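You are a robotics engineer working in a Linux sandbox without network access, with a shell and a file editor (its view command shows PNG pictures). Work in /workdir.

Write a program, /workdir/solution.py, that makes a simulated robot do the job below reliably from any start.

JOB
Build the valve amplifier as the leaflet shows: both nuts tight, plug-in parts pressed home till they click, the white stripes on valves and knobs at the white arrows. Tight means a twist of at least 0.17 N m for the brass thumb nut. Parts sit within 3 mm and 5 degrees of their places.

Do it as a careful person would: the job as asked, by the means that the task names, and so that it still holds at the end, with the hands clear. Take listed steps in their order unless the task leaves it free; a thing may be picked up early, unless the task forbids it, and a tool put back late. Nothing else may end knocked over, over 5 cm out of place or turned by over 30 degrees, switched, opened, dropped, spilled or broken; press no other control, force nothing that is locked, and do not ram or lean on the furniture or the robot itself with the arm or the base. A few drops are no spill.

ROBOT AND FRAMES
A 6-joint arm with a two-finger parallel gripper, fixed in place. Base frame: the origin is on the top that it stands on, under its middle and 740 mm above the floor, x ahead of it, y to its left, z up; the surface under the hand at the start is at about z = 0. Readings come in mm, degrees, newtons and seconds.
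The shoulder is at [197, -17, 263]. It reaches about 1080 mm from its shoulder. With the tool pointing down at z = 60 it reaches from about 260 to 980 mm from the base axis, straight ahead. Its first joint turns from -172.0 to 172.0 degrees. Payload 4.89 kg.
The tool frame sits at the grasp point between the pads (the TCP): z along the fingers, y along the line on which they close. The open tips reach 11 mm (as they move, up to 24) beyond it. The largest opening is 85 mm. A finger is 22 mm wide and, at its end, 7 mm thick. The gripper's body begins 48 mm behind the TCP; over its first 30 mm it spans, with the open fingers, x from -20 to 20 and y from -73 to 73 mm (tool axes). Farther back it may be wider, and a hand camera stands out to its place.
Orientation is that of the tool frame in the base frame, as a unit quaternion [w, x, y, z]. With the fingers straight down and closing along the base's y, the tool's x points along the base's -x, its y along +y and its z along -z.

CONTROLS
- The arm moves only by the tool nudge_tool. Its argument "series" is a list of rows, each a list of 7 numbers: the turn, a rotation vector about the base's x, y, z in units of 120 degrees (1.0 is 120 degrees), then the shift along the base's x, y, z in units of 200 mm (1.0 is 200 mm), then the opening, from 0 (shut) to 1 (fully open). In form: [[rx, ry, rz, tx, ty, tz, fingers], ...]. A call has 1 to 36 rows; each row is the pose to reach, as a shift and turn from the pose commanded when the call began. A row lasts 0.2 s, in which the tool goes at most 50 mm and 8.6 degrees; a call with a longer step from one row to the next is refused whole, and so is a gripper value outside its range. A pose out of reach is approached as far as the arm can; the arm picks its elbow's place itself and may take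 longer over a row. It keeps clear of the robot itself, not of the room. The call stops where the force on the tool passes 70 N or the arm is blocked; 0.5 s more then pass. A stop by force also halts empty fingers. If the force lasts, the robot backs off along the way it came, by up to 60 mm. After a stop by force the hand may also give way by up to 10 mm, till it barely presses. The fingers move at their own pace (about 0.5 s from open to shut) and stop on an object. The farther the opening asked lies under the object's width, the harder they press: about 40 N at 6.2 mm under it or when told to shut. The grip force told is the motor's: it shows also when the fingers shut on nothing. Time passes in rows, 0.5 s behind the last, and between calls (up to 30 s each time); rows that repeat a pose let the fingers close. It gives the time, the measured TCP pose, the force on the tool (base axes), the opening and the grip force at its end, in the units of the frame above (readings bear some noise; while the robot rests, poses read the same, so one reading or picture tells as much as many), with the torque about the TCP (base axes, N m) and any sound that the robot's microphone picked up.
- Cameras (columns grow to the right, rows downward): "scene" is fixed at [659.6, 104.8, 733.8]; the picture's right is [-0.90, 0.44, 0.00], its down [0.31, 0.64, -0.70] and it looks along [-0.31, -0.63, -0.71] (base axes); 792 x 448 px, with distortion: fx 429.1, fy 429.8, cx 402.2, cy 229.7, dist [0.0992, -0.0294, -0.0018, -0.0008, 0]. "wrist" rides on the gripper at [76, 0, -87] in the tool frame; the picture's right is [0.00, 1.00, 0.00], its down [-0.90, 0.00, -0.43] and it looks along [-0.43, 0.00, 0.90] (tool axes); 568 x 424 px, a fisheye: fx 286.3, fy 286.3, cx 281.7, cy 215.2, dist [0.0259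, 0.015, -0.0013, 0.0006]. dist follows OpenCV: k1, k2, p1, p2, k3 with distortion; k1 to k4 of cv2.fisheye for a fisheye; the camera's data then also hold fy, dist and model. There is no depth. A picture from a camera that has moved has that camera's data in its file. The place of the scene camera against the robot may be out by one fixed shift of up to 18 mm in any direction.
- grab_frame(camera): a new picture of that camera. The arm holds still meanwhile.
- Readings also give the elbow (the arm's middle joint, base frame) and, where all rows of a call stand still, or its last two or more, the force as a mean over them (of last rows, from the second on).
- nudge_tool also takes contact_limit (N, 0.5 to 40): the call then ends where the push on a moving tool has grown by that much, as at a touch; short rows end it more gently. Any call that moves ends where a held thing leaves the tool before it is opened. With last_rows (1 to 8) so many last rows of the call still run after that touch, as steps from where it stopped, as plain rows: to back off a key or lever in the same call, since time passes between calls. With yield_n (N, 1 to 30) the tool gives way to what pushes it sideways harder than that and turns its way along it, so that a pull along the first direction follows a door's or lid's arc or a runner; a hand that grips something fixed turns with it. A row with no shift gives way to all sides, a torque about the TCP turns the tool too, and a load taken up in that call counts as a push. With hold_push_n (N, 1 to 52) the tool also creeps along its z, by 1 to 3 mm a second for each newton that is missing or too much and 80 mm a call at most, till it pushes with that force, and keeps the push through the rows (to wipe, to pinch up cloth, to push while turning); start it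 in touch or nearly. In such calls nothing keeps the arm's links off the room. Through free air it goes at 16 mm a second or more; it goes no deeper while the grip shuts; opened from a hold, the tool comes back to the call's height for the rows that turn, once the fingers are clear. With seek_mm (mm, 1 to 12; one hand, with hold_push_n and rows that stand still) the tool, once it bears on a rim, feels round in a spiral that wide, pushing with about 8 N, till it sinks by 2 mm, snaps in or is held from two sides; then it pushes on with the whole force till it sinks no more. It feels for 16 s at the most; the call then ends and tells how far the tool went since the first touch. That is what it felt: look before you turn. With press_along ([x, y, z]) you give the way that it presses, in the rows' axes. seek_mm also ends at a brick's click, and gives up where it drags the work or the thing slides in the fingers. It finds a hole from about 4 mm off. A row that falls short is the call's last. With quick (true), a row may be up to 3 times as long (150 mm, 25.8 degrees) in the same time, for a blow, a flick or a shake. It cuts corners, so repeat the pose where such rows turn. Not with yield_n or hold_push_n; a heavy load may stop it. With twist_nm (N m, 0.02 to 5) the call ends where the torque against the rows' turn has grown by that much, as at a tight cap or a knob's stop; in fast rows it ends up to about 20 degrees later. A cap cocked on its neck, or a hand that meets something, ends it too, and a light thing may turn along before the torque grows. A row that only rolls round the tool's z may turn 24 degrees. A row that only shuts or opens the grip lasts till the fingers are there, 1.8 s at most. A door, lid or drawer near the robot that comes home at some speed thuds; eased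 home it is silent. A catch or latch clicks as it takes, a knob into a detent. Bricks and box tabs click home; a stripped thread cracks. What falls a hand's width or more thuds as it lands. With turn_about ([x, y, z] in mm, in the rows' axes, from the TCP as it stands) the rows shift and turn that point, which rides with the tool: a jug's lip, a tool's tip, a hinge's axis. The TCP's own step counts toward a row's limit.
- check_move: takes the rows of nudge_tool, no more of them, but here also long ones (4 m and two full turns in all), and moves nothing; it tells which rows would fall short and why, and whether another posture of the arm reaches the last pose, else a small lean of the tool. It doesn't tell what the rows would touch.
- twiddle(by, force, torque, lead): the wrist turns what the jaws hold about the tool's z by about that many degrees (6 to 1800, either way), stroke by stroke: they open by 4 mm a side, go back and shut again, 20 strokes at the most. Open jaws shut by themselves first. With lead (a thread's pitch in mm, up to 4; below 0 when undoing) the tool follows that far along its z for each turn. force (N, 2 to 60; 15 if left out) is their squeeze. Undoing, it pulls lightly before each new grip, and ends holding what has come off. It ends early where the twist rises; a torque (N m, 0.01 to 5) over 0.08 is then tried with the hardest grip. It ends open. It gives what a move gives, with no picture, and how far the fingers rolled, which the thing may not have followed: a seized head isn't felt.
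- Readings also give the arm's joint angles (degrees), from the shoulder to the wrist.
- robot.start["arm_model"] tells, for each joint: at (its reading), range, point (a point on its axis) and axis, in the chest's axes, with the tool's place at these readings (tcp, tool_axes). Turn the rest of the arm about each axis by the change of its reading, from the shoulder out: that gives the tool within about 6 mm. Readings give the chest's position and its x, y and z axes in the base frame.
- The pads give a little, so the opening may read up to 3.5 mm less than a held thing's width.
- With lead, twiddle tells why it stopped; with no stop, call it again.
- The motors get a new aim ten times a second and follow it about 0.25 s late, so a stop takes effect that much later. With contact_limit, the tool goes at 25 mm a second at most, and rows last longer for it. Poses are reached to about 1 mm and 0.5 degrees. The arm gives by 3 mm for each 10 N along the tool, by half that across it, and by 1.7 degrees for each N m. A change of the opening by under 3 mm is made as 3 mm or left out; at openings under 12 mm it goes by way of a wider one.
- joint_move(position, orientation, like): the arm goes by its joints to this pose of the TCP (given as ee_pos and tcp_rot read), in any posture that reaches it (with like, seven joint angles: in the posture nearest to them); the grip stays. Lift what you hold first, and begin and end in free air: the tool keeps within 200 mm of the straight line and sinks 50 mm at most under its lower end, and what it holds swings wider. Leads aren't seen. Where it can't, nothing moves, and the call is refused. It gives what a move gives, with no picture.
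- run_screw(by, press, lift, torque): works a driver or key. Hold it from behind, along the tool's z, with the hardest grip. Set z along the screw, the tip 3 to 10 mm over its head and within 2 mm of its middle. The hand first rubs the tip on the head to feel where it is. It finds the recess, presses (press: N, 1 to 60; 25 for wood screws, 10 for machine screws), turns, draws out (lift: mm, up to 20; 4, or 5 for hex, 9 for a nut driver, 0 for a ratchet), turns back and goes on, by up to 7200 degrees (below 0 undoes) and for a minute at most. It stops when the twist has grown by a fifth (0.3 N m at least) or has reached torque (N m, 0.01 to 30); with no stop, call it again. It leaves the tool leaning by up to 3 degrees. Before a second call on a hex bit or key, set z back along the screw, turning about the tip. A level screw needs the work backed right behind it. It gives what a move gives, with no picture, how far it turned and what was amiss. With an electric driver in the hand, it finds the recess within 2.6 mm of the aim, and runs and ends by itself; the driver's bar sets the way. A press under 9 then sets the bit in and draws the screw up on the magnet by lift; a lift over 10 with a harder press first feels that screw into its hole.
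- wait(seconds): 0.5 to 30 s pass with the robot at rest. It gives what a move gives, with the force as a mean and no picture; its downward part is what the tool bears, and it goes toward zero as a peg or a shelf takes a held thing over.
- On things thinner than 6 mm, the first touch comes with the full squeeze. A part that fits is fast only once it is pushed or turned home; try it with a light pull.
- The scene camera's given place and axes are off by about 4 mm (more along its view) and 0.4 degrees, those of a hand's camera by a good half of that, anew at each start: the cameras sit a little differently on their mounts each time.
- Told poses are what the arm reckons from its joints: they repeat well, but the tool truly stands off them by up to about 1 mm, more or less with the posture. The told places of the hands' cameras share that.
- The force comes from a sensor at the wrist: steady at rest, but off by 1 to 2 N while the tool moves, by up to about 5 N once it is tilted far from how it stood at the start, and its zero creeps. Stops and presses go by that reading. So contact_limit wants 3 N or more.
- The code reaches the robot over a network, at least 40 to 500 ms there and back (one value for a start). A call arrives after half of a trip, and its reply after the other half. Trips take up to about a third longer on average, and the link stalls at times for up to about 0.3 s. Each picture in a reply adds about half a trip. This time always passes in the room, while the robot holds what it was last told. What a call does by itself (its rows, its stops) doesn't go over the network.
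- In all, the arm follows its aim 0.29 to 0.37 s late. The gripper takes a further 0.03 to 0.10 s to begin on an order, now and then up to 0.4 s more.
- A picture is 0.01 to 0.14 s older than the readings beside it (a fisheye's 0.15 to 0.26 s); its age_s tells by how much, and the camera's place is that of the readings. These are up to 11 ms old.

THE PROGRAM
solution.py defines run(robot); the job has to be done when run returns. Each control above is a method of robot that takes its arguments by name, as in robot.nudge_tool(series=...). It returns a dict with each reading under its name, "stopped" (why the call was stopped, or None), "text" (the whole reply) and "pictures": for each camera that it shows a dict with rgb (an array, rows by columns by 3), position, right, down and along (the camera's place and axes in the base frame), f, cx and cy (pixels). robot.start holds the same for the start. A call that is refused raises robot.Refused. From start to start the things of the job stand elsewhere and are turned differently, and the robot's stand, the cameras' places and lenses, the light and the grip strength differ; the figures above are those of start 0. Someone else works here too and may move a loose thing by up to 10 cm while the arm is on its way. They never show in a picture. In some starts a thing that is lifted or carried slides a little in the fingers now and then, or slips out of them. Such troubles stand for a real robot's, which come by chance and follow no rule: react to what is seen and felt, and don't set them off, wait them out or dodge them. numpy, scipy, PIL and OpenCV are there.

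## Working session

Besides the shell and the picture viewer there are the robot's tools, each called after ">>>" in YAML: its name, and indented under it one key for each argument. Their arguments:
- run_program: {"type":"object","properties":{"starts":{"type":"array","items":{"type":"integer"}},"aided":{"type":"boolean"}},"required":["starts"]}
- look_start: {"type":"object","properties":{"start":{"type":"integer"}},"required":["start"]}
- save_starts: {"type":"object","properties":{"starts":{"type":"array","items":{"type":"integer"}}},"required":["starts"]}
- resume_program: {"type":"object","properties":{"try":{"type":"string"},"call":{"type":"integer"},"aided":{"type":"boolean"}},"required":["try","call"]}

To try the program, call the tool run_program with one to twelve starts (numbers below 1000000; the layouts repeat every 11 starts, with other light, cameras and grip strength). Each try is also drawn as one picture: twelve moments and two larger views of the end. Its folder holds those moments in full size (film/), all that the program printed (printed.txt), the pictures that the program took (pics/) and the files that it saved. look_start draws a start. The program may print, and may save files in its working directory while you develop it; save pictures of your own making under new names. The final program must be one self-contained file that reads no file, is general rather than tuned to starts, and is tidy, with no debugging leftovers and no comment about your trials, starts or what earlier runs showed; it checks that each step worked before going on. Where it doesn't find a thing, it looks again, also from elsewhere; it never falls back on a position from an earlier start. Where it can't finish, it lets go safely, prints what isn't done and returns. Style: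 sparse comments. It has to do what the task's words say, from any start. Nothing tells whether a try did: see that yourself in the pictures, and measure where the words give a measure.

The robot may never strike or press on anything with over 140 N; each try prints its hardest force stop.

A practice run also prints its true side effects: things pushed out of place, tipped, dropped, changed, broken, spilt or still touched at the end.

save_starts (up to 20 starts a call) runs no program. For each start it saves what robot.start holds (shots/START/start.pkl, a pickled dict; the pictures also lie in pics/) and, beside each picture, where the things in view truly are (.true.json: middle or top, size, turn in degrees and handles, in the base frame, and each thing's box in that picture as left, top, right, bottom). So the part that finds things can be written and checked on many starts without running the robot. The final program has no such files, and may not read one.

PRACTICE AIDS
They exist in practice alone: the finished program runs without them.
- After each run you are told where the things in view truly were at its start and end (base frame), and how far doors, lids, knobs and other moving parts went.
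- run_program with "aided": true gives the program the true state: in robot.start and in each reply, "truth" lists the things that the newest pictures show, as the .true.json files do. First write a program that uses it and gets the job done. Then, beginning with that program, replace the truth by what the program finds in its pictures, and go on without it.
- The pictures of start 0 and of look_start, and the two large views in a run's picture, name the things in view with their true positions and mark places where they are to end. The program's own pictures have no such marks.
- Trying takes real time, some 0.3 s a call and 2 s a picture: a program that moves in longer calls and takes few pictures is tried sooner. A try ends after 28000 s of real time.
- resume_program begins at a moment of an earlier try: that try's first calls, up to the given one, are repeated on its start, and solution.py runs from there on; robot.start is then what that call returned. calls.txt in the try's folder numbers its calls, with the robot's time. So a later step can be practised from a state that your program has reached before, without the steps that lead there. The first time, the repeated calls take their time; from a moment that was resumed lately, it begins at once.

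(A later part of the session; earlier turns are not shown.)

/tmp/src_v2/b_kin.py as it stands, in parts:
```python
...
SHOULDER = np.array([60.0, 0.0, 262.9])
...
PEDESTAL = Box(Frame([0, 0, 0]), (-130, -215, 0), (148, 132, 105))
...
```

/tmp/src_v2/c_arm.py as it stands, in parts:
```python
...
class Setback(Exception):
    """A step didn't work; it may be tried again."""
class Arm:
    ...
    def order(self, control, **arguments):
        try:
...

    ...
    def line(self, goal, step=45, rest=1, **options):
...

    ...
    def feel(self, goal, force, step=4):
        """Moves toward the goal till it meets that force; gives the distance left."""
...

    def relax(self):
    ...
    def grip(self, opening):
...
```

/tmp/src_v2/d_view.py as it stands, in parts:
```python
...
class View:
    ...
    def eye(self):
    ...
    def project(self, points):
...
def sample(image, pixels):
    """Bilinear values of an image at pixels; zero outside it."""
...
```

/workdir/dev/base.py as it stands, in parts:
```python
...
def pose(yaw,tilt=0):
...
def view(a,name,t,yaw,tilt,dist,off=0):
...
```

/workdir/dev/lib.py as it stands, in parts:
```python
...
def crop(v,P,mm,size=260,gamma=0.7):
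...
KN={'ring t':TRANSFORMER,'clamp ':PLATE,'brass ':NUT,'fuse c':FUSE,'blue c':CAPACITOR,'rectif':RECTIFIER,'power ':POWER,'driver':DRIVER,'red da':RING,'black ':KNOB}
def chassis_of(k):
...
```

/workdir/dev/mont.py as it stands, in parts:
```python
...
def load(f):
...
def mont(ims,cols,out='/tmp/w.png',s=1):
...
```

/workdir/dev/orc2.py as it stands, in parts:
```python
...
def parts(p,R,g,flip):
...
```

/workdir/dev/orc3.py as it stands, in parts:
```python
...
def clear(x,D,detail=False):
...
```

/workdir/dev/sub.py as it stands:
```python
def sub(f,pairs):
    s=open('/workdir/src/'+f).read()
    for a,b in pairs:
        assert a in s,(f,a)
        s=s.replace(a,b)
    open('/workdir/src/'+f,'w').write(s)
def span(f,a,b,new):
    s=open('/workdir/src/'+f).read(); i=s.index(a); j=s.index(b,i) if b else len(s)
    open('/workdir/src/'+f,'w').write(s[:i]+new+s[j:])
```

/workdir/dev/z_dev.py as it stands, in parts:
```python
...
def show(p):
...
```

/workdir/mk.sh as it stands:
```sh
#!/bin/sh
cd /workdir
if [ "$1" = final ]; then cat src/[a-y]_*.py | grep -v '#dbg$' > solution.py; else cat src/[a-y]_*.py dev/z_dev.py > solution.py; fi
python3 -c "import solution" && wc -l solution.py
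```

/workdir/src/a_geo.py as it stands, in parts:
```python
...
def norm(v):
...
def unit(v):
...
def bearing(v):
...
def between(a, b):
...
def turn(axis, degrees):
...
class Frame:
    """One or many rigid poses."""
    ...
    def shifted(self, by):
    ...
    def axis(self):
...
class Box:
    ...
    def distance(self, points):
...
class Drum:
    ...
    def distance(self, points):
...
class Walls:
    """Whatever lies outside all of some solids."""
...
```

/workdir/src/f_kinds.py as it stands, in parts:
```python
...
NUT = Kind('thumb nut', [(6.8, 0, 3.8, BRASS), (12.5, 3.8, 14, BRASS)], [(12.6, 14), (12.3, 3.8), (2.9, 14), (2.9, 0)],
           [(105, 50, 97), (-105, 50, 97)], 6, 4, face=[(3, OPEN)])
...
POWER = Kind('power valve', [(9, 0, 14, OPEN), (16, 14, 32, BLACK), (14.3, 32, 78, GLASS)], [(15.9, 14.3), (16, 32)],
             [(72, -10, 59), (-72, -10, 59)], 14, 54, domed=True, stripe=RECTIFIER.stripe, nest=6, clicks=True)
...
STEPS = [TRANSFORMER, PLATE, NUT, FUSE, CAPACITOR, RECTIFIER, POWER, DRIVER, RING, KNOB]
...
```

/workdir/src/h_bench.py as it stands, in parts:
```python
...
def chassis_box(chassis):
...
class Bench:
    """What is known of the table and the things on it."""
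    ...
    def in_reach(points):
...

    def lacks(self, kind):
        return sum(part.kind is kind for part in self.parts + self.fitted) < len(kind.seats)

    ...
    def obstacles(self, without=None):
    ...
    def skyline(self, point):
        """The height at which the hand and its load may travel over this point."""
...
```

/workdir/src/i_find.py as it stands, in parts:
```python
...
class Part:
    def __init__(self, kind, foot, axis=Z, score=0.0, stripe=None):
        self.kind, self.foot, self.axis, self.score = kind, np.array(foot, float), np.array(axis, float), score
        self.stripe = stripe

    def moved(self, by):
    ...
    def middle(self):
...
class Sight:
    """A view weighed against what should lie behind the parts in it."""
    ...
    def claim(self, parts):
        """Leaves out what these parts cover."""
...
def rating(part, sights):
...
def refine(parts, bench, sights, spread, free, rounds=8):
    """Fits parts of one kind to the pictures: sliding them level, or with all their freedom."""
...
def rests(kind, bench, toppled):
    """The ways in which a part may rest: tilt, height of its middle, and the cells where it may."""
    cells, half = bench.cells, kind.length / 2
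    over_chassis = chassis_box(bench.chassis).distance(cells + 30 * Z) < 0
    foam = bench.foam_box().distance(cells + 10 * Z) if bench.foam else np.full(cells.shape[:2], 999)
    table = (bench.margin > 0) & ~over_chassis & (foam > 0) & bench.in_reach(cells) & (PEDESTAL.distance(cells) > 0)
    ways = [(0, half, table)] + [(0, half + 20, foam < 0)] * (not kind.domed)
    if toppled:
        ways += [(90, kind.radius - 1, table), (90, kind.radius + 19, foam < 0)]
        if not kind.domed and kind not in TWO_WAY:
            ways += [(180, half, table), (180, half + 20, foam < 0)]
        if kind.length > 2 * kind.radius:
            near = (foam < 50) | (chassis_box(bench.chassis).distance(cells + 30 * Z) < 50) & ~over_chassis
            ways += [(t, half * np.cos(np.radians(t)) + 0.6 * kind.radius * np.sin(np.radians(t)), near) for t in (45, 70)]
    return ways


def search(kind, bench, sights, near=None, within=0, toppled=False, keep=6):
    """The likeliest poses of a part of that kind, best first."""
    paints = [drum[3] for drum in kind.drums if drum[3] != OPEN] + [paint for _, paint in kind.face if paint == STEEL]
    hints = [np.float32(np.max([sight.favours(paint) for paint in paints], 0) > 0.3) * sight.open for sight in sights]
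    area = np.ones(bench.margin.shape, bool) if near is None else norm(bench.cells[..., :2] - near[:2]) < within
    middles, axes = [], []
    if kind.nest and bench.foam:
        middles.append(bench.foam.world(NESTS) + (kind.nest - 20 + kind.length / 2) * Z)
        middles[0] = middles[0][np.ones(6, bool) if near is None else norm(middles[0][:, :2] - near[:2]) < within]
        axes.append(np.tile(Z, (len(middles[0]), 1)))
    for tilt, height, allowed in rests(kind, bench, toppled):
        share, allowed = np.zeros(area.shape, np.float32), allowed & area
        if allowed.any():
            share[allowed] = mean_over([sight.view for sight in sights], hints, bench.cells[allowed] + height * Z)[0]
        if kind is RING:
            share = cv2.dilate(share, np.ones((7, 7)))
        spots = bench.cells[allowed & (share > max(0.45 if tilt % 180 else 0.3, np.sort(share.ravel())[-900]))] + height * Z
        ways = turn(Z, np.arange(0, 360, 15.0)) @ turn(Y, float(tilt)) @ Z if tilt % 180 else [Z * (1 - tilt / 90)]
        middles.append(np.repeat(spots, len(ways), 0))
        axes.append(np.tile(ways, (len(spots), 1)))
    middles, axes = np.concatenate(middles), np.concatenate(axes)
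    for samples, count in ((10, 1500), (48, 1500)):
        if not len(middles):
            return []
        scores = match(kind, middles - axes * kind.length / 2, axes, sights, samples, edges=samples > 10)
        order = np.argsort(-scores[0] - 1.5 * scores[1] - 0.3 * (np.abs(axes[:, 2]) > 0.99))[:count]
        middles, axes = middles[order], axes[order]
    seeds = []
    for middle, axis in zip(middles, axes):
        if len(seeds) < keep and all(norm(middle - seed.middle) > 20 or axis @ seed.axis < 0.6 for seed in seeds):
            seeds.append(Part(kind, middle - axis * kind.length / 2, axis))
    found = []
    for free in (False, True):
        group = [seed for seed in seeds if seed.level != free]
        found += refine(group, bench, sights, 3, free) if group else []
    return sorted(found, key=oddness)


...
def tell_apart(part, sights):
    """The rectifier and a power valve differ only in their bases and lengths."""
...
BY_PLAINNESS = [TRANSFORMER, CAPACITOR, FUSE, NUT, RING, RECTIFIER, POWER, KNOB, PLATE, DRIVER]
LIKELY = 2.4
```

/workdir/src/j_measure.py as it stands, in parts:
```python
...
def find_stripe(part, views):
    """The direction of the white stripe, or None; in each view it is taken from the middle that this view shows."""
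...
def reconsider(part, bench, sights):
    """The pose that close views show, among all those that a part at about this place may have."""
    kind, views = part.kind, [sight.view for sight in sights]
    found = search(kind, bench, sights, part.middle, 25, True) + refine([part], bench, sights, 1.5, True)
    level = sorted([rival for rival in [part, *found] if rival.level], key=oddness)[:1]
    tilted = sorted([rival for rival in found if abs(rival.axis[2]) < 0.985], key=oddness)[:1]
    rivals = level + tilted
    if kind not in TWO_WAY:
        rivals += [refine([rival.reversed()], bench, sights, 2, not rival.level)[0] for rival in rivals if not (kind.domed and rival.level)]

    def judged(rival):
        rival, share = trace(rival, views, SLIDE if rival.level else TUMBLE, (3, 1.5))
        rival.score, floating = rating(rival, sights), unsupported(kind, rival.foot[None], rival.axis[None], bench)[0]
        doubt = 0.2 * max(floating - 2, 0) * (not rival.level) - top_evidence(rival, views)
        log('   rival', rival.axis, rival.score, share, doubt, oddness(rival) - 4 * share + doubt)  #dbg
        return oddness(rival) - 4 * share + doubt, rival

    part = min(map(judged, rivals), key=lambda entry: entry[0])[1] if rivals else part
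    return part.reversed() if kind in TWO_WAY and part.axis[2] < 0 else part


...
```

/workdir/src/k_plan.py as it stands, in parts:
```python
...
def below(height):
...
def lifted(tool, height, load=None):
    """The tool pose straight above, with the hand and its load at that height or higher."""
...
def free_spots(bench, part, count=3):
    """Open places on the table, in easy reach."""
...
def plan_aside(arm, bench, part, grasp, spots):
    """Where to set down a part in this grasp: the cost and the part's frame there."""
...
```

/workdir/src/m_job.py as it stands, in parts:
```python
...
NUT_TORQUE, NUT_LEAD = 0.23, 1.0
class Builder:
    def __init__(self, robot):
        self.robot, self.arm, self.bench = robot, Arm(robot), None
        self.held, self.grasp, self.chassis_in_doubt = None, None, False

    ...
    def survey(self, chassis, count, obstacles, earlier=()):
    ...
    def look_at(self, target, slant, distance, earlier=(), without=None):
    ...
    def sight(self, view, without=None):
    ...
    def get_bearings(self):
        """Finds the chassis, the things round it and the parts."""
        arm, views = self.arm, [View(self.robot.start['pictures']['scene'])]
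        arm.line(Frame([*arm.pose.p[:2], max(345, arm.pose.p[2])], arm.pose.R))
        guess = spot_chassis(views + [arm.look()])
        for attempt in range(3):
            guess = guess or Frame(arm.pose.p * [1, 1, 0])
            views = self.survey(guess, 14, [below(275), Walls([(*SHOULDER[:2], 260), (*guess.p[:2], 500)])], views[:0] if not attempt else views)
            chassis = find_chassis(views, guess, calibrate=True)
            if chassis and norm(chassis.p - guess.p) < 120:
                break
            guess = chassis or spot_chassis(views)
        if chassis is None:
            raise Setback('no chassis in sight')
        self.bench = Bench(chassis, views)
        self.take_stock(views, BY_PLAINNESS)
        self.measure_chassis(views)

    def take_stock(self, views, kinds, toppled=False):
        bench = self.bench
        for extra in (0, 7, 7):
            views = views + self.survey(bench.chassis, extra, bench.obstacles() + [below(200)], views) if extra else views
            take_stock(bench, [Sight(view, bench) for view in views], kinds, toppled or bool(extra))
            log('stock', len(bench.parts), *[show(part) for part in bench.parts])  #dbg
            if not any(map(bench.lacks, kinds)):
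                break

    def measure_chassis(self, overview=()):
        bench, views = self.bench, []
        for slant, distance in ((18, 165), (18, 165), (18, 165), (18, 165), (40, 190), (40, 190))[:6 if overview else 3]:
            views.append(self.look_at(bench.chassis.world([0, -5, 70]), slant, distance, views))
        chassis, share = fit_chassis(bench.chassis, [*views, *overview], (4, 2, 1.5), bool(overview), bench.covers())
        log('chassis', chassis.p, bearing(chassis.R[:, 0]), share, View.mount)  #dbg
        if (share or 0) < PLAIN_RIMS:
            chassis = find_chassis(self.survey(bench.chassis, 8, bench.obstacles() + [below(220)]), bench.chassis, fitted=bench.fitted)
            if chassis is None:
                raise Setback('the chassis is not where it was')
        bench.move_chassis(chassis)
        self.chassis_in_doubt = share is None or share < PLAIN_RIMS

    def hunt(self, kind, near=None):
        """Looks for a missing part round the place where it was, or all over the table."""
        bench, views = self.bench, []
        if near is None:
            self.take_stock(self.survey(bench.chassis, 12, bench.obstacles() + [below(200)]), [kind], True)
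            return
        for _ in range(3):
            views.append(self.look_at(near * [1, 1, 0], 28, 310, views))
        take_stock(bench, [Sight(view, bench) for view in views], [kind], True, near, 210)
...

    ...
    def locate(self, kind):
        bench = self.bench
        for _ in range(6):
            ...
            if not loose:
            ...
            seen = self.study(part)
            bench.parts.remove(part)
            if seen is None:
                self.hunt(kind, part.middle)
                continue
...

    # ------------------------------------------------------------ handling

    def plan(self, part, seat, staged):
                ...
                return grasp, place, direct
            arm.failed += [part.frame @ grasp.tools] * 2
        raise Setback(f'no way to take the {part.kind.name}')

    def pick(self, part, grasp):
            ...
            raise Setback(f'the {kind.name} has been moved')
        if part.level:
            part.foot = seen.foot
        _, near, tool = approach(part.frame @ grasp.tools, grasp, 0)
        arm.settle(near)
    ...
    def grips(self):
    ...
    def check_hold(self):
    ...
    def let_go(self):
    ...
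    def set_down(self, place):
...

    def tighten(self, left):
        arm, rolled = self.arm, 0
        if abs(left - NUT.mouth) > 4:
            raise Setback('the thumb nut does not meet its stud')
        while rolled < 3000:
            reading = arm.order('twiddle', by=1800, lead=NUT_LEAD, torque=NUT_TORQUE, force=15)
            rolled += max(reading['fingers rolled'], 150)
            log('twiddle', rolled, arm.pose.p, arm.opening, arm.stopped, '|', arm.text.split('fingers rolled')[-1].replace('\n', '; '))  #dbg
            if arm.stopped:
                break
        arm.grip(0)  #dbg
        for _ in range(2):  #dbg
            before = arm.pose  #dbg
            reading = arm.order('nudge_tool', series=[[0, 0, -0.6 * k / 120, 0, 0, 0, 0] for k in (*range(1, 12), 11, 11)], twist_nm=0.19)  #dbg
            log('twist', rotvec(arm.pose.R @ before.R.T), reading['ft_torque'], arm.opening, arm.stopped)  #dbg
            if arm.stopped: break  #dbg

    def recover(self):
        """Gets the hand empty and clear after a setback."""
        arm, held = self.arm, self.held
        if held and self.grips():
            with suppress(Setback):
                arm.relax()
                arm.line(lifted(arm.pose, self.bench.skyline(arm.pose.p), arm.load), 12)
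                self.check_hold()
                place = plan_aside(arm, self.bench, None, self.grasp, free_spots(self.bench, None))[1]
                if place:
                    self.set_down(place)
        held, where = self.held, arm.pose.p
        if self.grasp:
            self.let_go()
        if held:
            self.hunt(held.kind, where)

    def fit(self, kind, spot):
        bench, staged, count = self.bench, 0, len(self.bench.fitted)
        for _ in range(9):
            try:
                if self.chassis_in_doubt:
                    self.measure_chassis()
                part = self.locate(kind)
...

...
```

```bash
cd /workdir && cat > /tmp/ed1.py <<'EOF'
exec(open('/workdir/dev/sub.py').read())
f='/workdir/src/m_job.py'
sub(f,[("""            views = self.survey(guess, 14, [below(275), Walls([(*SHOULDER[:2], 260), (*guess.p[:2], 500)])], views[:0] if not attempt else views)
""","""            aisle = Box(Frame(SHOULDER, turn(Z, bearing(guess.p - SHOULDER))), (-260, -300, -3000), (norm(guess.p - SHOULDER), 300, 3000))
            views = self.survey(guess, 14, [below(275), Walls(aisle, Drum(guess, 500, -3000, 3000))], views if attempt else ())
"""),
("def take_stock(self, views, kinds, toppled=False):","def take_stock(self, views, kinds):"),
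("kinds, toppled or bool(extra))","kinds)"),
("""        if self.chassis_in_doubt:
                    self.measure_chassis()""" if 0 else "        self.held, self.grasp, self.chassis_in_doubt = None, None, False","        self.held, self.grasp, self.chassis_in_doubt = None, None, False"),
])
span(f,"    def hunt(self, kind, near=None):","    # ------------------------------------------------------------ handling",'''    def hunt(self, kind, near):
        """Looks for a missing part round the place where it was."""
        bench, views = self.bench, []
        for _ in range(3):
            views.append(self.look_at(near * [1, 1, 0], 28, 310, views))
        take_stock(bench, [Sight(view, bench) for view in views], [kind], near, 210)
        log('hunt', kind.name, near, *[show(part) for part in bench.loose(kind)])  #dbg

    def study(self, part):
        """The part as it shows from close by, or None where it isn't there."""
        views, sights, seen = [], [], part
        for count in range(1, 7):
            slant = 46 if seen.kind.domed and seen.kind.stripe and seen.upright else 27
            views.append(self.look_at(seen.middle, slant, 190, views, without=part))
            sights.append(self.sight(views[-1], part))
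            if count == 1:
                continue
            seen = reconsider(seen, self.bench, sights)
            plain = [rating(seen, [sight]) > LIKELY - 0.3 for sight in sights]
            log('study', show(seen), [round(float(rating(seen, [sight])), 1) for sight in sights])  #dbg
            sights = [sight for sight, good in zip(sights, plain) if good]
            if count - len(sights) > 1:
                return None
            if plain[-1] and len(sights) >= (2 if seen.level else 3):
                if not (seen.kind.stripe and seen.upright):
                    break
                seen.stripe = find_stripe(seen, [sight.view for sight in sights])
                log('stripe', None if seen.stripe is None else bearing(seen.stripe))  #dbg
                if seen.stripe is not None:
                    break
        return seen

    def locate(self, kind):
        bench, sweeps = self.bench, 0
        for _ in range(12):
            if not bench.loose(kind):
                sweeps += 1
                if sweeps > 2:
                    break
                views = self.survey(bench.chassis, 12, bench.obstacles() + [below(200)])
                if sweeps > 1:
                    bench.parts, bench.ghosts = [], []
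                self.take_stock(views, [kind] + [other for other in BY_PLAINNESS if other is not kind and sweeps > 1])
                continue
            part = min(bench.loose(kind), key=lambda part: norm(part.middle - self.arm.pose.p) + 500 * (not part.upright) + 900 * part.awkward)
            seen = self.study(part)
            bench.parts.remove(part)
            if seen is None:
                bench.ghosts.append(part)
                self.hunt(kind, part.middle)
                continue
            bench.parts.append(seen)
            if seen.kind is kind:
                return seen
        raise Setback(f'no {kind.name} in sight')

''')
sub(f,[("""            arm.failed += [part.frame @ grasp.tools] * 2
        raise""","""            arm.failed += [part.frame @ grasp.tools] * 2
        part.awkward = True
        raise"""),
("""        if part.level:
            part.foot = seen.foot
""","""        sight = unit(view.eye.p - part.middle)
        shift, depthwise = seen.foot - part.foot, unit(sight * [1, 1, 0])
        part.foot += shift - depthwise * (shift @ depthwise) * np.interp(between(sight, Z), [35, 55], [0, 1])
"""),
("""        bench.parts.remove(part)
        self.held, arm.load""","""        bench.parts.remove(part)
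        bench.ghosts.clear()
        self.held, arm.load"""),
])
span(f,"    def tighten(self, left):","    def fit(self, kind, spot):",'''    def tighten(self, left):
        arm, rolled = self.arm, 0
        if abs(left - NUT.mouth) > 4:
            raise Setback('the thumb nut does not meet its stud')
        for _ in range(5):
            rolled += arm.order('twiddle', by=1800, lead=NUT_LEAD, torque=NUT_TORQUE, force=15)['fingers rolled']
            log('twiddle', rolled, arm.pose.p, arm.opening, arm.stopped)  #dbg
            if arm.stopped or rolled > 9 * 360:
                break
        if 'torque' not in (arm.stopped or '') or rolled < 3 * 360:
            arm.order('twiddle', by=-360 - min(rolled, 720), lead=-NUT_LEAD, force=40)
            arm.grip(0)
            raise Setback('the thumb nut does not run down its stud')

    def recover(self):
        """Gets the hand empty and clear after a setback."""
        arm, held = self.arm, self.held
        if held and self.grips():
            with suppress(Setback):
                arm.relax()
                if arm.feel(arm.pose.shifted(15 * Z), 12) < 4:
                    arm.line(lifted(arm.pose, self.bench.skyline(arm.pose.p), arm.load), 12)
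                    self.check_hold()
                    place = plan_aside(arm, self.bench, None, self.grasp, free_spots(self.bench, None))[1]
                    if place:
                        self.set_down(place)
        held, where = self.held, arm.pose.p
        if self.grasp:
            self.let_go()
        if held:
            self.hunt(held.kind, where)

''')
sub(f,[("for _ in range(9):\n            try:","for _ in range(12):\n            try:")])
sub('/workdir/src/h_bench.py',[("""    def lacks(self, kind):""","""    def loose(self, kind):
        return [part for part in self.parts if part.kind is kind]

    def lacks(self, kind):""")])
sub('/workdir/src/i_find.py',[("        self.stripe = stripe\n","        self.stripe, self.awkward = stripe, False\n")])
sub('/workdir/src/j_measure.py',[("""    kind, views = part.kind, [sight.view for sight in sights]
    found = search""","""    part = tell_apart(refine([part], bench, sights, 2.5, not part.level)[0], sights)
    kind, views = part.kind, [sight.view for sight in sights]
    found = search""")])
EOF
python3 /tmp/ed1.py && ./mk.sh && cat > /tmp/s1.py <<'EOF'
exec(open('/workdir/dev/lib.py').read())
def log(*a): pass
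def sh(p): return f'{p.kind.name[:5]} {p.middle.round(0)} {"" if p.upright else p.axis.round(2)} s{p.score:.1f}'
for k in map(int,sys.argv[1:]):
    st,V,T=survey(k); F=chassis_of(k); t0=time.time(); B=Bench(F,V); t1=time.time()
    take_stock(B,[Sight(v,B) for v in V],BY_PLAINNESS)
    pickle.dump([(p.kind.name,p.foot,p.axis) for p in B.parts],open(f'/tmp/stock{k}.pkl','wb'))
    bad=[sh(p) for p in B.parts if not any(KN.get(t['name'][:6]) is p.kind and norm(t['centre']-p.middle)<8 for t in T)]
    miss=[(t['name'],t['centre'],t['tilt']) for t in T if t['name'][:6] in KN and not any(KN.get(t['name'][:6]) is p.kind and norm(t['centre']-p.middle)<8 for p in B.parts)]
    print(k,len(B.parts),f'{t1-t0:.0f}s {time.time()-t1:.0f}s','unmatched',bad,'missing',miss,'lacks',[q.name for q in STEPS if B.lacks(q)],flush=True)
EOF
export OMP_NUM_THREADS=1; (python3 /tmp/s1.py 0 1 2 3 4 5 > /tmp/s1a.txt 2>&1 &) ; python3 /tmp/s1.py 6 7 8 9 10 > /tmp/s1b.txt 2>&1; sleep 30; cat /tmp/s1a.txt /tmp/s1b.txt
```

```text
python3.13: can't open file '/tmp/s1.py': [Errno 2] No such file or directory
python3.13: can't open file '/tmp/s1.py': [Errno 2] No such file or directoryTraceback (most recent call last):
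  File "/tmp/ed1.py", line 3, in <module>
    sub(f,[("""            views = self.survey(guess, 14, [below(275), Walls([(*SHOULDER[:2], 260), (*guess.p[:2], 500)])], views[:0] if not attempt else views)
    ~~~^^^^^^^^^^^^^^^^^^^^^^^^^^^^^^^^^^^^^^^^^^^^^^^^^^^^^^^^^^^^^^^^^^^^^^^^^^^^^^^^^^^^^^^^^^^^^^^^^^^^^^^^^^^^^^^^^^^^^^^^^^^^^^^^^^^^^^^^^^^^^^^^^^^^^^^^^
    ""","""            aisle = Box(Frame(SHOULDER, turn(Z, bearing(guess.p - SHOULDER))), (-260, -300, -3000), (norm(guess.p - SHOULDER), 300, 3000))
    ^^^^^^^^^^^^^^^^^^^^^^^^^^^^^^^^^^^^^^^^^^^^^^^^^^^^^^^^^^^^^^^^^^^^^^^^^^^^^^^^^^^^^^^^^^^^^^^^^^^^^^^^^^^^^^^^^^^^^^^^^^^^^^^^^^^^^^^^^^^^^^^^^
    ...<5 lines>...
                        self.measure_chassis()""" if 0 else "        self.held, self.grasp, self.chassis_in_doubt = None, None, False","        self.held, self.grasp, self.chassis_in_doubt = None, None, False"),
                        ^^^^^^^^^^^^^^^^^^^^^^^^^^^^^^^^^^^^^^^^^^^^^^^^^^^^^^^^^^^^^^^^^^^^^^^^^^^^^^^^^^^^^^^^^^^^^^^^^^^^^^^^^^^^^^^^^^^^^^^^^^^^^^^^^^^^^^^^^^^^^^^^^^^^^^^^^^^^^^^^^^^^^^^^^^^^^^^^^^^^^^^^^^^
    ])
    ^^
  File "<string>", line 2, in sub
FileNotFoundError: [Errno 2] No such file or directory: '/workdir/src//workdir/src/m_job.py'
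```

```bash
cd /workdir && cat dev/sub.py; sed -i 's#/workdir/src/##g' /tmp/ed1.py && python3 /tmp/ed1.py && ./mk.sh; cat > /tmp/s1.py <<'EOF'
exec(open('/workdir/dev/lib.py').read())
def log(*a): pass
def sh(p): return f'{p.kind.name[:5]} {p.middle.round(0)} {"" if p.upright else p.axis.round(2)} s{p.score:.1f}'
for k in map(int,sys.argv[1:]):
    st,V,T=survey(k); F=chassis_of(k); t0=time.time(); B=Bench(F,V); t1=time.time()
    take_stock(B,[Sight(v,B) for v in V],BY_PLAINNESS)
    pickle.dump([(p.kind.name,p.foot,p.axis) for p in B.parts],open(f'/tmp/stock{k}.pkl','wb'))
    bad=[sh(p) for p in B.parts if not any(KN.get(t['name'][:6]) is p.kind and norm(t['centre']-p.middle)<8 for t in T)]
    miss=[(t['name'],t['centre'],t['tilt']) for t in T if t['name'][:6] in KN and not any(KN.get(t['name'][:6]) is p.kind and norm(t['centre']-p.middle)<8 for p in B.parts)]
    print(k,len(B.parts),f'{t1-t0:.0f}s {time.time()-t1:.0f}s','unmatched',bad,'missing',miss,'lacks',[q.name for q in STEPS if B.lacks(q)],flush=True)
EOF
export OMP_NUM_THREADS=1; (python3 /tmp/s1.py 0 1 2 3 4 > /tmp/s1a.txt 2>&1 &) ; python3 /tmp/s1.py 5 6 7 8 9 10 > /tmp/s1b.txt 2>&1;  cat /tmp/s1a.txt /tmp/s1b.txt
```

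```text
def sub(f,pairs):
    s=open('/workdir/src/'+f).read()
    for a,b in pairs:
        assert a in s,(f,a)
        s=s.replace(a,b)
    open('/workdir/src/'+f,'w').write(s)
def span(f,a,b,new):
    s=open('/workdir/src/'+f).read(); i=s.index(a); j=s.index(b,i) if b else len(s)
    open('/workdir/src/'+f,'w').write(s[:i]+new+s[j:])
1853 solution.py
0 18 16s 24s unmatched ['fuse  [  51. -439.   14.]  s5.5', 'recti [ 187. -195.   58.]  s4.2', 'knob [ 361. -144.    9.]  s7.1'] missing [] lacks []
1 18 15s 15s unmatched ['fuse  [ 405. -364.   14.]  s5.1', 'recti [ 240. -188.   58.]  s3.9', 'knob [335. -95.   9.]  s6.6'] missing [] lacks []
2 18 14s 17s unmatched ['recti [104. 295.  15.] [-1.   -0.03 -0.05] s4.8', 'knob [210. 543.   9.]  s5.7', 'fuse  [ 35. 241.   6.] [0.75 0.27 0.6 ] s2.8'] missing [] lacks []
3 17 13s 16s unmatched ['fuse  [ 327. -276.   14.]  s5.7', 'recti [268. -37.  15.] [-0.97  0.22 -0.02] s5.0', 'knob [ 438. -140.    9.]  s6.7'] missing [('power valve', [126.0, -266.0, 35.0], 92)] lacks ['power valve']
4 18 13s 16s unmatched ['fuse  [ 403. -300.   14.]  s5.2', 'recti [198. -79.  15.] [-0.67  0.74 -0.03] s4.7', 'knob [ 298. -191.    9.]  s7.1'] missing [] lacks []
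5 18 16s 22s unmatched ['fuse  [ 443. -258.   14.]  s4.9', 'recti [285. -78.  16.] [-0.92 -0.4  -0.  ] s4.9', 'knob [ 540. -199.    9.]  s6.5'] missing [] lacks []
6 18 14s 17s unmatched ['fuse  [ 426. -502.   14.]  s5.2', 'recti [ 330. -186.   16.] [ 0.93 -0.36  0.  ] s4.2', 'knob [ 392. -208.    9.]  s6.4'] missing [] lacks []
7 18 14s 17s unmatched ['fuse  [577. 401.  14.]  s5.1', 'recti [693. 610.  14.] [ 0.82 -0.58 -0.03] s4.2', 'knob [852. 331.   9.]  s6.1'] missing [] lacks []
8 18 13s 18s unmatched ['fuse  [ 195. -349.   14.]  s5.3', 'recti [218. -46.  15.] [ 0.14  0.99 -0.03] s4.5', 'knob [523. -51.   9.]  s6.3'] missing [] lacks []
9 18 13s 15s unmatched ['fuse  [ 491. -189.   14.]  s5.3', 'recti [ 235. -106.   16.] [ 1.    0.02 -0.02] s4.7', 'knob [397. -56.   9.]  s6.9'] missing [] lacks []
10 18 13s 17s unmatched ['fuse  [ 532. -300.   14.]  s4.1', 'recti [ 237. -194.   58.]  s3.8', 'knob [ 391. -104.    9.]  s6.1'] missing [] lacks []
```

```bash
cd /workdir && cat > /tmp/s2.py <<'EOF'
exec(open('/workdir/dev/lib.py').read())
def log(*a): pass
def sh(p): return f'{p.kind.name[:5]} {p.middle.round(0)} {"" if p.upright else p.axis.round(2)} s{p.score:.1f}'
k=3
st,V,T=survey(k); F=chassis_of(k); B=Bench(F,V)
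N={q.name:q for q in STEPS}
B.parts=[Part(N[n],f,a) for n,f,a in pickle.load(open(f'/tmp/stock{k}.pkl','rb'))]
S=[Sight(v,B) for v in V]
for s in S: s.claim(B.parts)
print(B.foam.p, bearing(B.foam.R[:,0]), [sh(p) for p in B.parts if norm(p.middle-[126,-266,35])<150])
print([sh(p) for p in search(POWER,B,S,toppled=True)])
print([sh(p) for p in search(POWER,B,S,np.array([126,-266,35.]),40,toppled=True)])
P=np.array([126,-266,35.])
W=[v for v in V if sample(v.free,v.project(P[None]))[0]>0.9]
print([norm(v.eye.p-P) for v in W])
mont([crop(v,P,110,300)[0] for v in W],4)
EOF
python3 /tmp/s2.py
```

```text
[ 175.42 -213.76    0.  ] 89.00000000000001 ['power [   4. -275.   19.] [ 0.09 -0.99  0.1 ] s0.0', 'drive [ 206. -214.   42.]  s0.0', 'drive [ 243. -248.   28.]  s0.0']
['power [-261.   60.   19.] [-0.57  0.8  -0.18] s1.5', 'power [-220.    3.   46.]  s1.0', 'power [133. -66.  25.] [ 0.01 -0.93  0.38] s-1.7', 'power [134. -85.  31.] [-0.   -0.94  0.35] s-1.7', 'power [ 131. -110.   21.] [0.15 0.84 0.53] s-1.9', 'power [133. -73.  30.] [0.08 0.9  0.44] s-1.9']
['power [ 128. -259.   38.] [-0.16 -0.98  0.11] s2.1', 'power [ 114. -264.   21.] [ 0.16 -0.92  0.36] s1.5', 'power [ 122. -288.   36.] [0.51 0.61 0.61] s1.3', 'power [ 118. -271.   33.] [ 0.26 -0.73  0.63] s0.7', 'power [ 131. -281.   36.] [-0.12  0.98  0.13] s0.7', 'power [ 127. -250.   31.] [-0.15 -0.97  0.19] s0.5']
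[np.float64(421.6613871436016), np.float64(534.0829735311535), np.float64(512.4411822464845), np.float64(495.439514061866), np.float64(464.4647468796363), np.float64(526.1122823093052), np.float64(582.8621120047446)]
```

View /tmp/w.png

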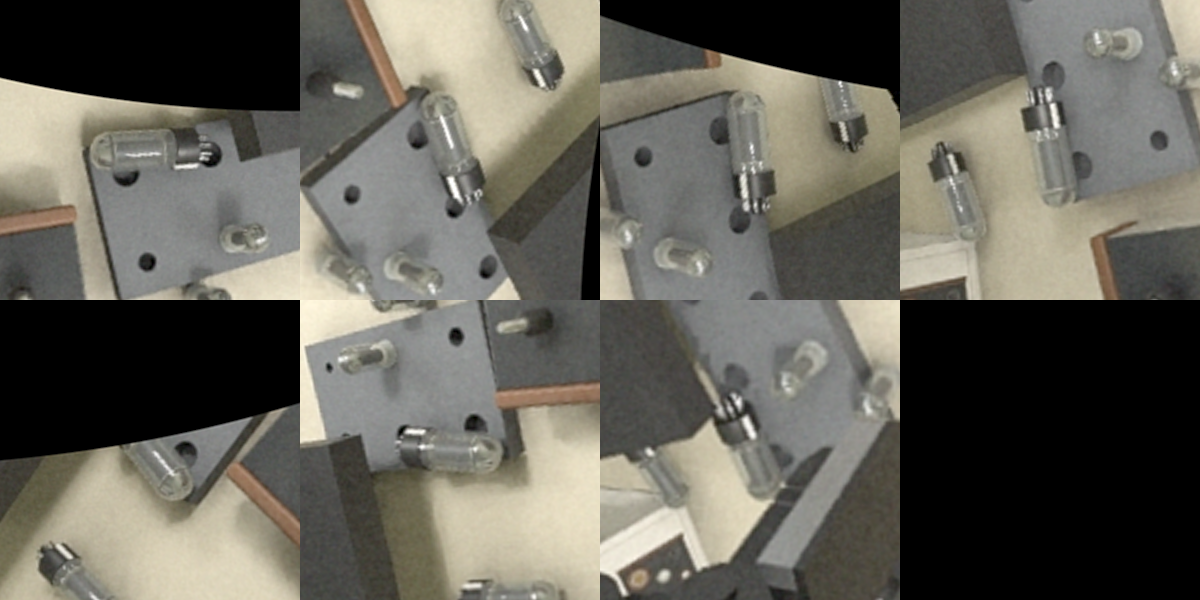

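```bash
cd /workdir && cat > /tmp/ed2.py <<'EOF'
exec(open('/workdir/dev/sub.py').read())
sub('i_find.py',[("""def search(kind, bench""",'''def leaders(scores, points, count):
    """The indices of the best scores, with no more than a sixth of them from one patch of the table."""
    order = np.argsort(-scores)
    patches = np.round(points[order, :2] / 60) @ [1, 1000]
    grouped, rank = np.argsort(patches, kind='stable'), np.zeros(len(order), int)
    rank[grouped] = np.arange(len(order)) - np.searchsorted(patches[grouped], patches[grouped])
    return order[rank < count // 6][:count]


def search(kind, bench'''),
("""        spots = bench.cells[allowed & (share > max(0.45 if tilt % 180 else 0.3, np.sort(share.ravel())[-900]))] + height * Z
""","""        allowed = allowed & (share > (0.35 if tilt % 180 else 0.3))
        spots = bench.cells[allowed][leaders(share[allowed], bench.cells[allowed], 900)] + height * Z
"""),
("for samples, count in ((10, 1500), (48, 1500)):","for samples in (10, 48):"),
("order = np.argsort(-scores[0] - 1.5 * scores[1] - 0.3 * (np.abs(axes[:, 2]) > 0.99))[:count]","order = leaders(scores[0] + 1.5 * scores[1] + 0.3 * (np.abs(axes[:, 2]) > 0.99), middles, 2400)"),
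])
span('m_job.py',"    def take_stock(self, views, kinds):","    def measure_chassis",'''    def take_stock(self, views, kinds):
        """Finds these kinds in the views; while some are missing it looks closely at the foam, then wider over the table."""
        bench = self.bench
        for stage in range(4):
            if stage > 1:
                views = views + self.survey(bench.chassis, 7, bench.obstacles() + [below(200)], views)
            if stage != 1:
                take_stock(bench, [Sight(view, bench) for view in views], kinds)
            elif bench.foam and any(kind.nest and bench.lacks(kind) for kind in kinds):
                self.hunt([kind for kind in kinds if kind.nest], bench.foam.p)
            log('stock', stage, len(bench.parts), *[show(part) for part in bench.parts])  #dbg
            if not any(map(bench.lacks, kinds)):
                break

''')
sub('m_job.py',[('''    def hunt(self, kind, near):
        """Looks for a missing part round the place where it was."""''','''    def hunt(self, kinds, near):
        """Looks for missing parts round a place."""'''),
("for view in views], [kind], near, 210)","for view in views], kinds, near, 210)"),
("log('hunt', kind.name, near, *[show(part) for part in bench.loose(kind)])","log('hunt', near, *[show(part) for part in bench.parts if part.kind in kinds])"),
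("self.hunt(kind, part.middle)","self.hunt([kind], part.middle)"),("self.hunt(held.kind, where)","self.hunt([held.kind], where)")])
EOF
python3 /tmp/ed2.py && ./mk.sh; export OMP_NUM_THREADS=1; (python3 /tmp/s1.py 2 6 10 > /tmp/s1a.txt 2>&1 &) ; python3 /tmp/s2.py; python3 /tmp/s1.py 3 9 > /tmp/s1b.txt 2>&1;  cat /tmp/s1a.txt /tmp/s1b.txt
```

```text
1868 solution.py
[ 175.42 -213.76    0.  ] 89.00000000000001 ['power [   4. -275.   19.] [ 0.09 -0.99  0.1 ] s0.0', 'drive [ 206. -214.   42.]  s0.0', 'drive [ 243. -248.   28.]  s0.0']
['power [-220.    3.   46.]  s1.0', 'power [133. -90.  35.] [ 0.02 -0.94  0.35] s-1.6', 'power [133. -73.  30.] [0.08 0.9  0.44] s-1.9', 'power [133. -70.  21.] [ 0.04 -0.94  0.34] s-2.1', 'power [ 131. -120.   28.] [0.1  0.93 0.35] s-2.4', 'power [126. -95.  22.] [0.36 0.85 0.39] s-2.7']
['power [ 130. -265.   40.] [-0.36 -0.9  -0.26] s2.6', 'power [ 126. -256.   35.] [-0.06 -0.99  0.16] s1.8', 'power [ 122. -290.   35.] [0.13 0.99 0.11] s1.5', 'power [ 114. -264.   21.] [ 0.16 -0.92  0.36] s1.5', 'power [ 124. -290.   39.] [0.61 0.38 0.69] s1.4', 'power [ 118. -270.   32.] [ 0.25 -0.78  0.57] s0.8']
[np.float64(421.6613871436016), np.float64(534.0829735311535), np.float64(512.4411822464845), np.float64(495.439514061866), np.float64(464.4647468796363), np.float64(526.1122823093052), np.float64(582.8621120047446)]
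2 18 14s 22s unmatched ['recti [104. 295.  15.] [-1.   -0.03 -0.05] s4.8', 'knob [210. 543.   9.]  s5.7', 'fuse  [ 35. 241.   6.] [0.75 0.27 0.6 ] s2.8'] missing [] lacks []
6 18 13s 19s unmatched ['fuse  [ 426. -502.   14.]  s5.2', 'recti [ 330. -186.   16.] [ 0.93 -0.36 -0.  ] s4.2', 'knob [ 392. -208.    9.]  s6.5'] missing [] lacks []
3 17 14s 22s unmatched ['fuse  [ 327. -276.   14.]  s5.7', 'recti [268. -37.  15.] [-0.97  0.22 -0.02] s5.0', 'knob [ 438. -140.    9.]  s6.7'] missing [('power valve', [126.0, -266.0, 35.0], 92)] lacks ['power valve']
9 18 13s 18s unmatched ['fuse  [ 491. -189.   14.]  s5.3', 'recti [ 235. -106.   16.] [ 1.    0.02 -0.02] s4.7', 'knob [397. -56.   9.]  s6.9'] missing [] lacks []
```

```bash
cd /workdir && cat > /tmp/ed2.py <<'EOF'
exec(open('/workdir/dev/sub.py').read())
sub('i_find.py',[("""    table = (bench.margin > 0) & ~over_chassis & (foam > 0) & bench.in_reach(cells) & (PEDESTAL.distance(cells) > 0)
""","""    table = (bench.margin > 0) & ~over_chassis & (foam > 0) & bench.in_reach(cells) & (PEDESTAL.distance(cells) > 0)
"""),
("near = (foam < 50) | (chassis_box(bench.chassis).distance(cells + 30 * Z) < 50) & ~over_chassis","near = (foam < 0) | table & ((foam < 50) | (chassis_box(bench.chassis).distance(cells + 30 * Z) < 50))"),
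("toppled=False, keep=6):","toppled=False):"),("len(seeds) < keep and","len(seeds) < 8 and"),
])
EOF
python3 /tmp/ed2.py && ./mk.sh; export OMP_NUM_THREADS=1; (python3 /tmp/s1.py 10 2 > /tmp/s1a.txt 2>&1 &) ; python3 /tmp/s2.py; python3 /tmp/s1.py 3  > /tmp/s1b.txt 2>&1;  cat /tmp/s1a.txt /tmp/s1b.txt
```

```text
1868 solution.py
[ 175.42 -213.76    0.  ] 89.00000000000001 ['power [   4. -275.   19.] [ 0.09 -0.99  0.1 ] s0.0', 'drive [ 206. -213.   42.]  s0.0', 'drive [ 243. -248.   28.]  s0.0']
['power [ 127. -258.   35.] [-0.13 -0.99  0.1 ] s2.1', 'power [ 113. -266.   21.] [ 0.21 -0.89  0.4 ] s1.5', 'power [-220.    2.   46.]  s1.1', 'power [-262.   60.   19.] [-0.57  0.8  -0.17] s1.5', 'power [-246.   37.   16.] [-0.6   0.8  -0.02] s1.5', 'power [-210.  -12.   46.]  s1.0', 'power [-248.   38.   46.]  s1.0', 'power [ 134. -121.   32.] [0.02 0.93 0.36] s-2.0']
['power [ 129. -265.   40.] [-0.33 -0.91 -0.24] s2.6', 'power [ 126. -258.   35.] [-0.12 -0.99  0.1 ] s2.2', 'power [ 113. -265.   21.] [ 0.21 -0.89  0.4 ] s1.5', 'power [ 123. -289.   39.] [0.61 0.39 0.69] s1.4', 'power [ 121. -292.   36.] [ 0.14  0.99 -0.03] s1.3', 'power [ 127. -281.   37.] [0.05 0.99 0.15] s0.9', 'power [ 118. -270.   32.] [ 0.24 -0.79  0.56] s0.8', 'power [ 112. -289.   38.] [ 0.28 -0.66  0.7 ] s-0.0']
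[np.float64(421.6613871436016), np.float64(534.0829735311535), np.float64(512.4411822464845), np.float64(495.439514061866), np.float64(464.4647468796363), np.float64(526.1122823093052), np.float64(582.8621120047446)]
10 18 14s 23s unmatched ['fuse  [ 532. -300.   14.]  s4.1', 'recti [ 237. -194.   58.]  s3.8', 'knob [ 391. -104.    9.]  s6.1'] missing [] lacks []
10 18 13s 19s unmatched ['fuse  [ 532. -300.   14.]  s4.1', 'recti [ 237. -194.   58.]  s3.8', 'knob [ 391. -104.    9.]  s6.1'] missing [] lacks []
3 17 14s 22s unmatched ['fuse  [ 327. -276.   14.]  s5.7', 'recti [268. -37.  16.] [-0.97  0.23 -0.02] s5.0', 'knob [ 438. -140.    9.]  s6.7'] missing [('power valve', [126.0, -266.0, 35.0], 92)] lacks ['power valve']
```

>>> run_program:
  starts: [13,3,8,6]
  aided: true

```text
start 13: the program ran to its end; ended at 1388 s after 570 calls; force stops 0; side effects: none; picture: runs/017_start13/film.png
truly, at the start (base frame, mm): amplifier chassis middle [548.0, 317.0, 52.0], turned 176.0 degrees; ring transformer middle [938.0, 165.0, 14.0], turned 171.0 degrees; clamp plate middle [453.0, 478.0, 6.0], turned -9.0 degrees; ring transformer middle [572.0, 149.0, 14.0], turned -79.0 degrees; clamp plate middle [1051.0, 278.0, 6.0], turned -148.0 degrees; red damper ring middle [441.0, 125.0, 6.0], turned 144.0 degrees; red damper ring middle [359.0, 517.0, 6.0], turned -161.0 degrees; brass thumb nut middle [693.0, 483.0, 7.0], turned 163.0 degrees; brass thumb nut middle [834.0, 318.0, 7.0], turned 155.0 degrees; power valve middle [334.0, 268.0, 52.0], turned 178.0 degrees; driver valve middle [337.0, 395.0, 10.0], turned 179.0 degrees; blue capacitor middle [891.0, 332.0, 23.0], turned 84.0 degrees; black knob middle [137.0, 360.0, 9.0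], turned -81.0 degrees; power valve middle [347.0, 116.0, 46.0], turned 78.0 degrees; driver valve middle [266.0, 338.0, 42.0], turned 178.0 degrees; blue capacitor middle [684.0, 163.0, 23.0], turned 113.0 degrees
truly, at the end (base frame, mm): amplifier chassis middle [548.0, 317.0, 52.0], turned 176.0 degrees; ring transformer middle [649.0, 258.0, 72.0], turned 167.0 degrees; clamp plate middle [440.0, 273.0, 91.0], turned -19.0 degrees; ring transformer middle [440.0, 273.0, 72.0], turned -83.0 degrees; clamp plate middle [648.0, 258.0, 91.0], turned 154.0 degrees; red damper ring middle [441.0, 125.0, 6.0], turned 144.0 degrees; red damper ring middle [359.0, 517.0, 6.0], turned -161.0 degrees; brass thumb nut middle [649.0, 257.0, 104.0], turned -20.0 degrees; brass thumb nut middle [439.0, 273.0, 104.0], turned -6.0 degrees; power valve middle [334.0, 268.0, 52.0], turned 178.0 degrees; driver valve middle [337.0, 395.0, 10.0], turned 179.0 degrees; blue capacitor middle [891.0, 332.0, 23.0], turned 84.0 degrees; black knob middle [137.0, 360.0, 9.0], turned -81.0 degrees; power valve middle [347.0, 116.0, 46.0], turned 78.0 degrees; driver valve middle [266.0, 338.0, 42.0], turned 178.0 degrees; blue capacitor middle [684.0, 163.0, 23.0], turned 113.0 degrees
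Stopped: the fuse carrier could not be fitted. Not fitted: fuse carrier, capacitor, capacitor, rectifier, power valve, power valve, driver valve, driver valve, damper ring, damper ring, knob, knob.

start 3: the program ran to its end; ended at 1553 s after 774 calls; force stops 0; side effects: none; picture: runs/017_start3/film.png
truly, at the start (base frame, mm): amplifier chassis middle [302.0, -440.0, 52.0], turned -4.0 degrees; ring transformer middle [286.0, -991.0, 14.0], turned -159.0 degrees; clamp plate middle [200.0, -595.0, 6.0], turned -110.0 degrees; ring transformer middle [-22.0, -824.0, 14.0], turned -17.0 degrees; clamp plate middle [123.0, -768.0, 6.0], turned 157.0 degrees; red damper ring middle [57.0, -495.0, 6.0], turned 116.0 degrees; red damper ring middle [302.0, -217.0, 6.0], turned -170.0 degrees; brass thumb nut middle [293.0, -579.0, 7.0], turned 68.0 degrees; brass thumb nut middle [322.0, -635.0, 7.0], turned -67.0 degrees; power valve middle [1.0, -274.0, 15.0], turned -174.0 degrees; driver valve middle [243.0, -249.0, 29.0], turned -173.0 degrees; blue capacitor middle [276.0, -695.0, 23.0], turned 167.0 degrees; black knob middle [455.0, -244.0, 9.0], turned 133.0 degrees; power valve middle [126.0, -266.0, 35.0], turned 175.0 degrees; driver valve middle [205.0, -215.0, 42.0], turned 90.0 degrees; blue capacitor middle [51.0, -626.0, 23.0], turned -128.0 degrees
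truly, at the end (base frame, mm): amplifier chassis middle [302.0, -439.0, 52.0], turned -4.0 degrees; ring transformer middle [202.0, -379.0, 72.0], turned 151.0 degrees; clamp plate middle [411.0, -394.0, 91.0], turned -85.0 degrees; ring transformer middle [411.0, -395.0, 72.0], turned 24.0 degrees; clamp plate middle [201.0, -379.0, 91.0], turned 153.0 degrees; red damper ring middle [258.0, -496.0, 73.0], turned 137.0 degrees; red damper ring middle [338.0, -501.0, 73.0], turned 27.0 degrees; brass thumb nut middle [411.0, -395.0, 104.0], turned -96.0 degrees; brass thumb nut middle [201.0, -379.0, 104.0], turned 98.0 degrees; power valve middle [230.0, -442.0, 105.0], turned -4.0 degrees; driver valve middle [338.0, -502.0, 89.0], turned 177.0 degrees; blue capacitor middle [350.0, -382.0, 81.0], turned -152.0 degrees; black knob middle [413.0, -505.0, 70.0], turned -5.0 degrees; power valve middle [373.0, -452.0, 105.0], turned -4.0 degrees; driver valve middle [258.0, -496.0, 89.0], turned 85.0 degrees; blue capacitor middle [264.0, -376.0, 81.0], turned -57.0 degrees

start 8: the program ran to its end; ended at 1578 s after 770 calls; force stops 0; side effects: none; picture: runs/017_start8/film.png
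truly, at the start (base frame, mm): amplifier chassis middle [411.0, -522.0, 52.0], turned 176.0 degrees; ring transformer middle [174.0, -725.0, 14.0], turned -34.0 degrees; clamp plate middle [155.0, -534.0, 6.0], turned 180.0 degrees; ring transformer middle [510.0, -752.0, 14.0], turned -177.0 degrees; clamp plate middle [306.0, -734.0, 6.0], turned 143.0 degrees; red damper ring middle [502.0, -257.0, 6.0], turned 80.0 degrees; red damper ring middle [372.0, -353.0, 6.0], turned -48.0 degrees; brass thumb nut middle [342.0, -667.0, 7.0], turned 52.0 degrees; brass thumb nut middle [422.0, -718.0, 7.0], turned 176.0 degrees; power valve middle [71.0, -258.0, 15.0], turned 95.0 degrees; driver valve middle [340.0, -377.0, 29.0], turned -152.0 degrees; blue capacitor middle [199.0, -972.0, 23.0], turned -159.0 degrees; black knob middle [410.0, -246.0, 9.0], turned 114.0 degrees; power valve middle [181.0, -202.0, 52.0], turned 85.0 degrees; driver valve middle [249.0, -208.0, 42.0], turned 85.0 degrees; blue capacitor middle [312.0, -863.0, 23.0], turned 158.0 degrees
truly, at the end (base frame, mm): amplifier chassis middle [412.0, -521.0, 52.0], turned 176.0 degrees; ring transformer middle [513.0, -580.0, 72.0], turned 8.0 degrees; clamp plate middle [513.0, -580.0, 92.0], turned -154.0 degrees; ring transformer middle [304.0, -565.0, 72.0], turned -145.0 degrees; clamp plate middle [304.0, -565.0, 92.0], turned 148.0 degrees; red damper ring middle [502.0, -257.0, 6.0], turned 80.0 degrees; red damper ring middle [372.0, -353.0, 6.0], turned -48.0 degrees; brass thumb nut middle [513.0, -580.0, 104.0], turned -100.0 degrees; brass thumb nut middle [303.0, -565.0, 104.0], turned 7.0 degrees; power valve middle [231.0, -724.0, 15.0], turned 1.0 degrees; driver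 valve middle [340.0, -377.0, 29.0], turned -152.0 degrees; blue capacitor middle [450.0, -584.0, 81.0], turned -125.0 degrees; black knob middle [410.0, -246.0, 9.0], turned 114.0 degrees; power valve middle [341.0, -508.0, 105.0], turned 166.0 degrees; driver valve middle [249.0, -208.0, 42.0], turned 85.0 degrees; blue capacitor middle [365.0, -578.0, 81.0], turned -176.0 degrees
Stopped: the power valve could not be fitted. Not fitted: power valve, driver valve, driver valve, damper ring, damper ring, knob, knob.

start 6: the program ran to its end; ended at 1611 s after 741 calls; force stops 0; side effects: none; picture: runs/017_start6/film.png
truly, at the start (base frame, mm): amplifier chassis middle [244.0, -558.0, 52.0], turned 91.0 degrees; ring transformer middle [219.0, -786.0, 14.0], turned 160.0 degrees; clamp plate middle [98.0, -947.0, 6.0], turned -151.0 degrees; ring transformer middle [124.0, -771.0, 14.0], turned 138.0 degrees; clamp plate middle [458.0, -892.0, 6.0], turned 69.0 degrees; red damper ring middle [320.0, -118.0, 6.0], turned 139.0 degrees; red damper ring middle [200.0, -130.0, 6.0], turned 91.0 degrees; brass thumb nut middle [500.0, -712.0, 7.0], turned 38.0 degrees; brass thumb nut middle [318.0, -861.0, 7.0], turned 39.0 degrees; power valve middle [146.0, -342.0, 52.0], turned 85.0 degrees; driver valve middle [279.0, -324.0, 10.0], turned 92.0 degrees; blue capacitor middle [383.0, -606.0, 23.0], turned 24.0 degrees; black knob middle [360.0, -308.0, 9.0], turned 118.0 degrees; power valve middle [152.0, -272.0, 52.0], turned 85.0 degrees; driver valve middle [220.0, -277.0, 42.0], turned 85.0 degrees; blue capacitor middle [206.0, -925.0, 23.0], turned -153.0 degrees
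truly, at the end (base frame, mm): amplifier chassis middle [244.0, -557.0, 52.0], turned 91.0 degrees; ring transformer middle [191.0, -453.0, 72.0], turned 156.0 degrees; clamp plate middle [190.0, -453.0, 92.0], turned -149.0 degrees; ring transformer middle [194.0, -664.0, 72.0], turned 143.0 degrees; clamp plate middle [194.0, -663.0, 92.0], turned 47.0 degrees; red damper ring middle [305.0, -596.0, 73.0], turned 167.0 degrees; red damper ring middle [303.0, -517.0, 73.0], turned 123.0 degrees; brass thumb nut middle [193.0, -663.0, 104.0], turned -165.0 degrees; brass thumb nut middle [190.0, -453.0, 104.0], turned -141.0 degrees; power valve middle [251.0, -485.0, 105.0], turned 89.0 degrees; driver valve middle [304.0, -596.0, 89.0], turned 15.0 degrees; blue capacitor middle [183.0, -515.0, 81.0], turned -6.0 degrees; black knob middle [300.0, -442.0, 70.0], turned 92.0 degrees; power valve middle [253.0, -629.0, 105.0], turned 91.0 degrees; driver valve middle [303.0, -516.0, 89.0], turned 131.0 degrees; blue capacitor middle [185.0, -601.0, 81.0], turned -152.0 degrees
```

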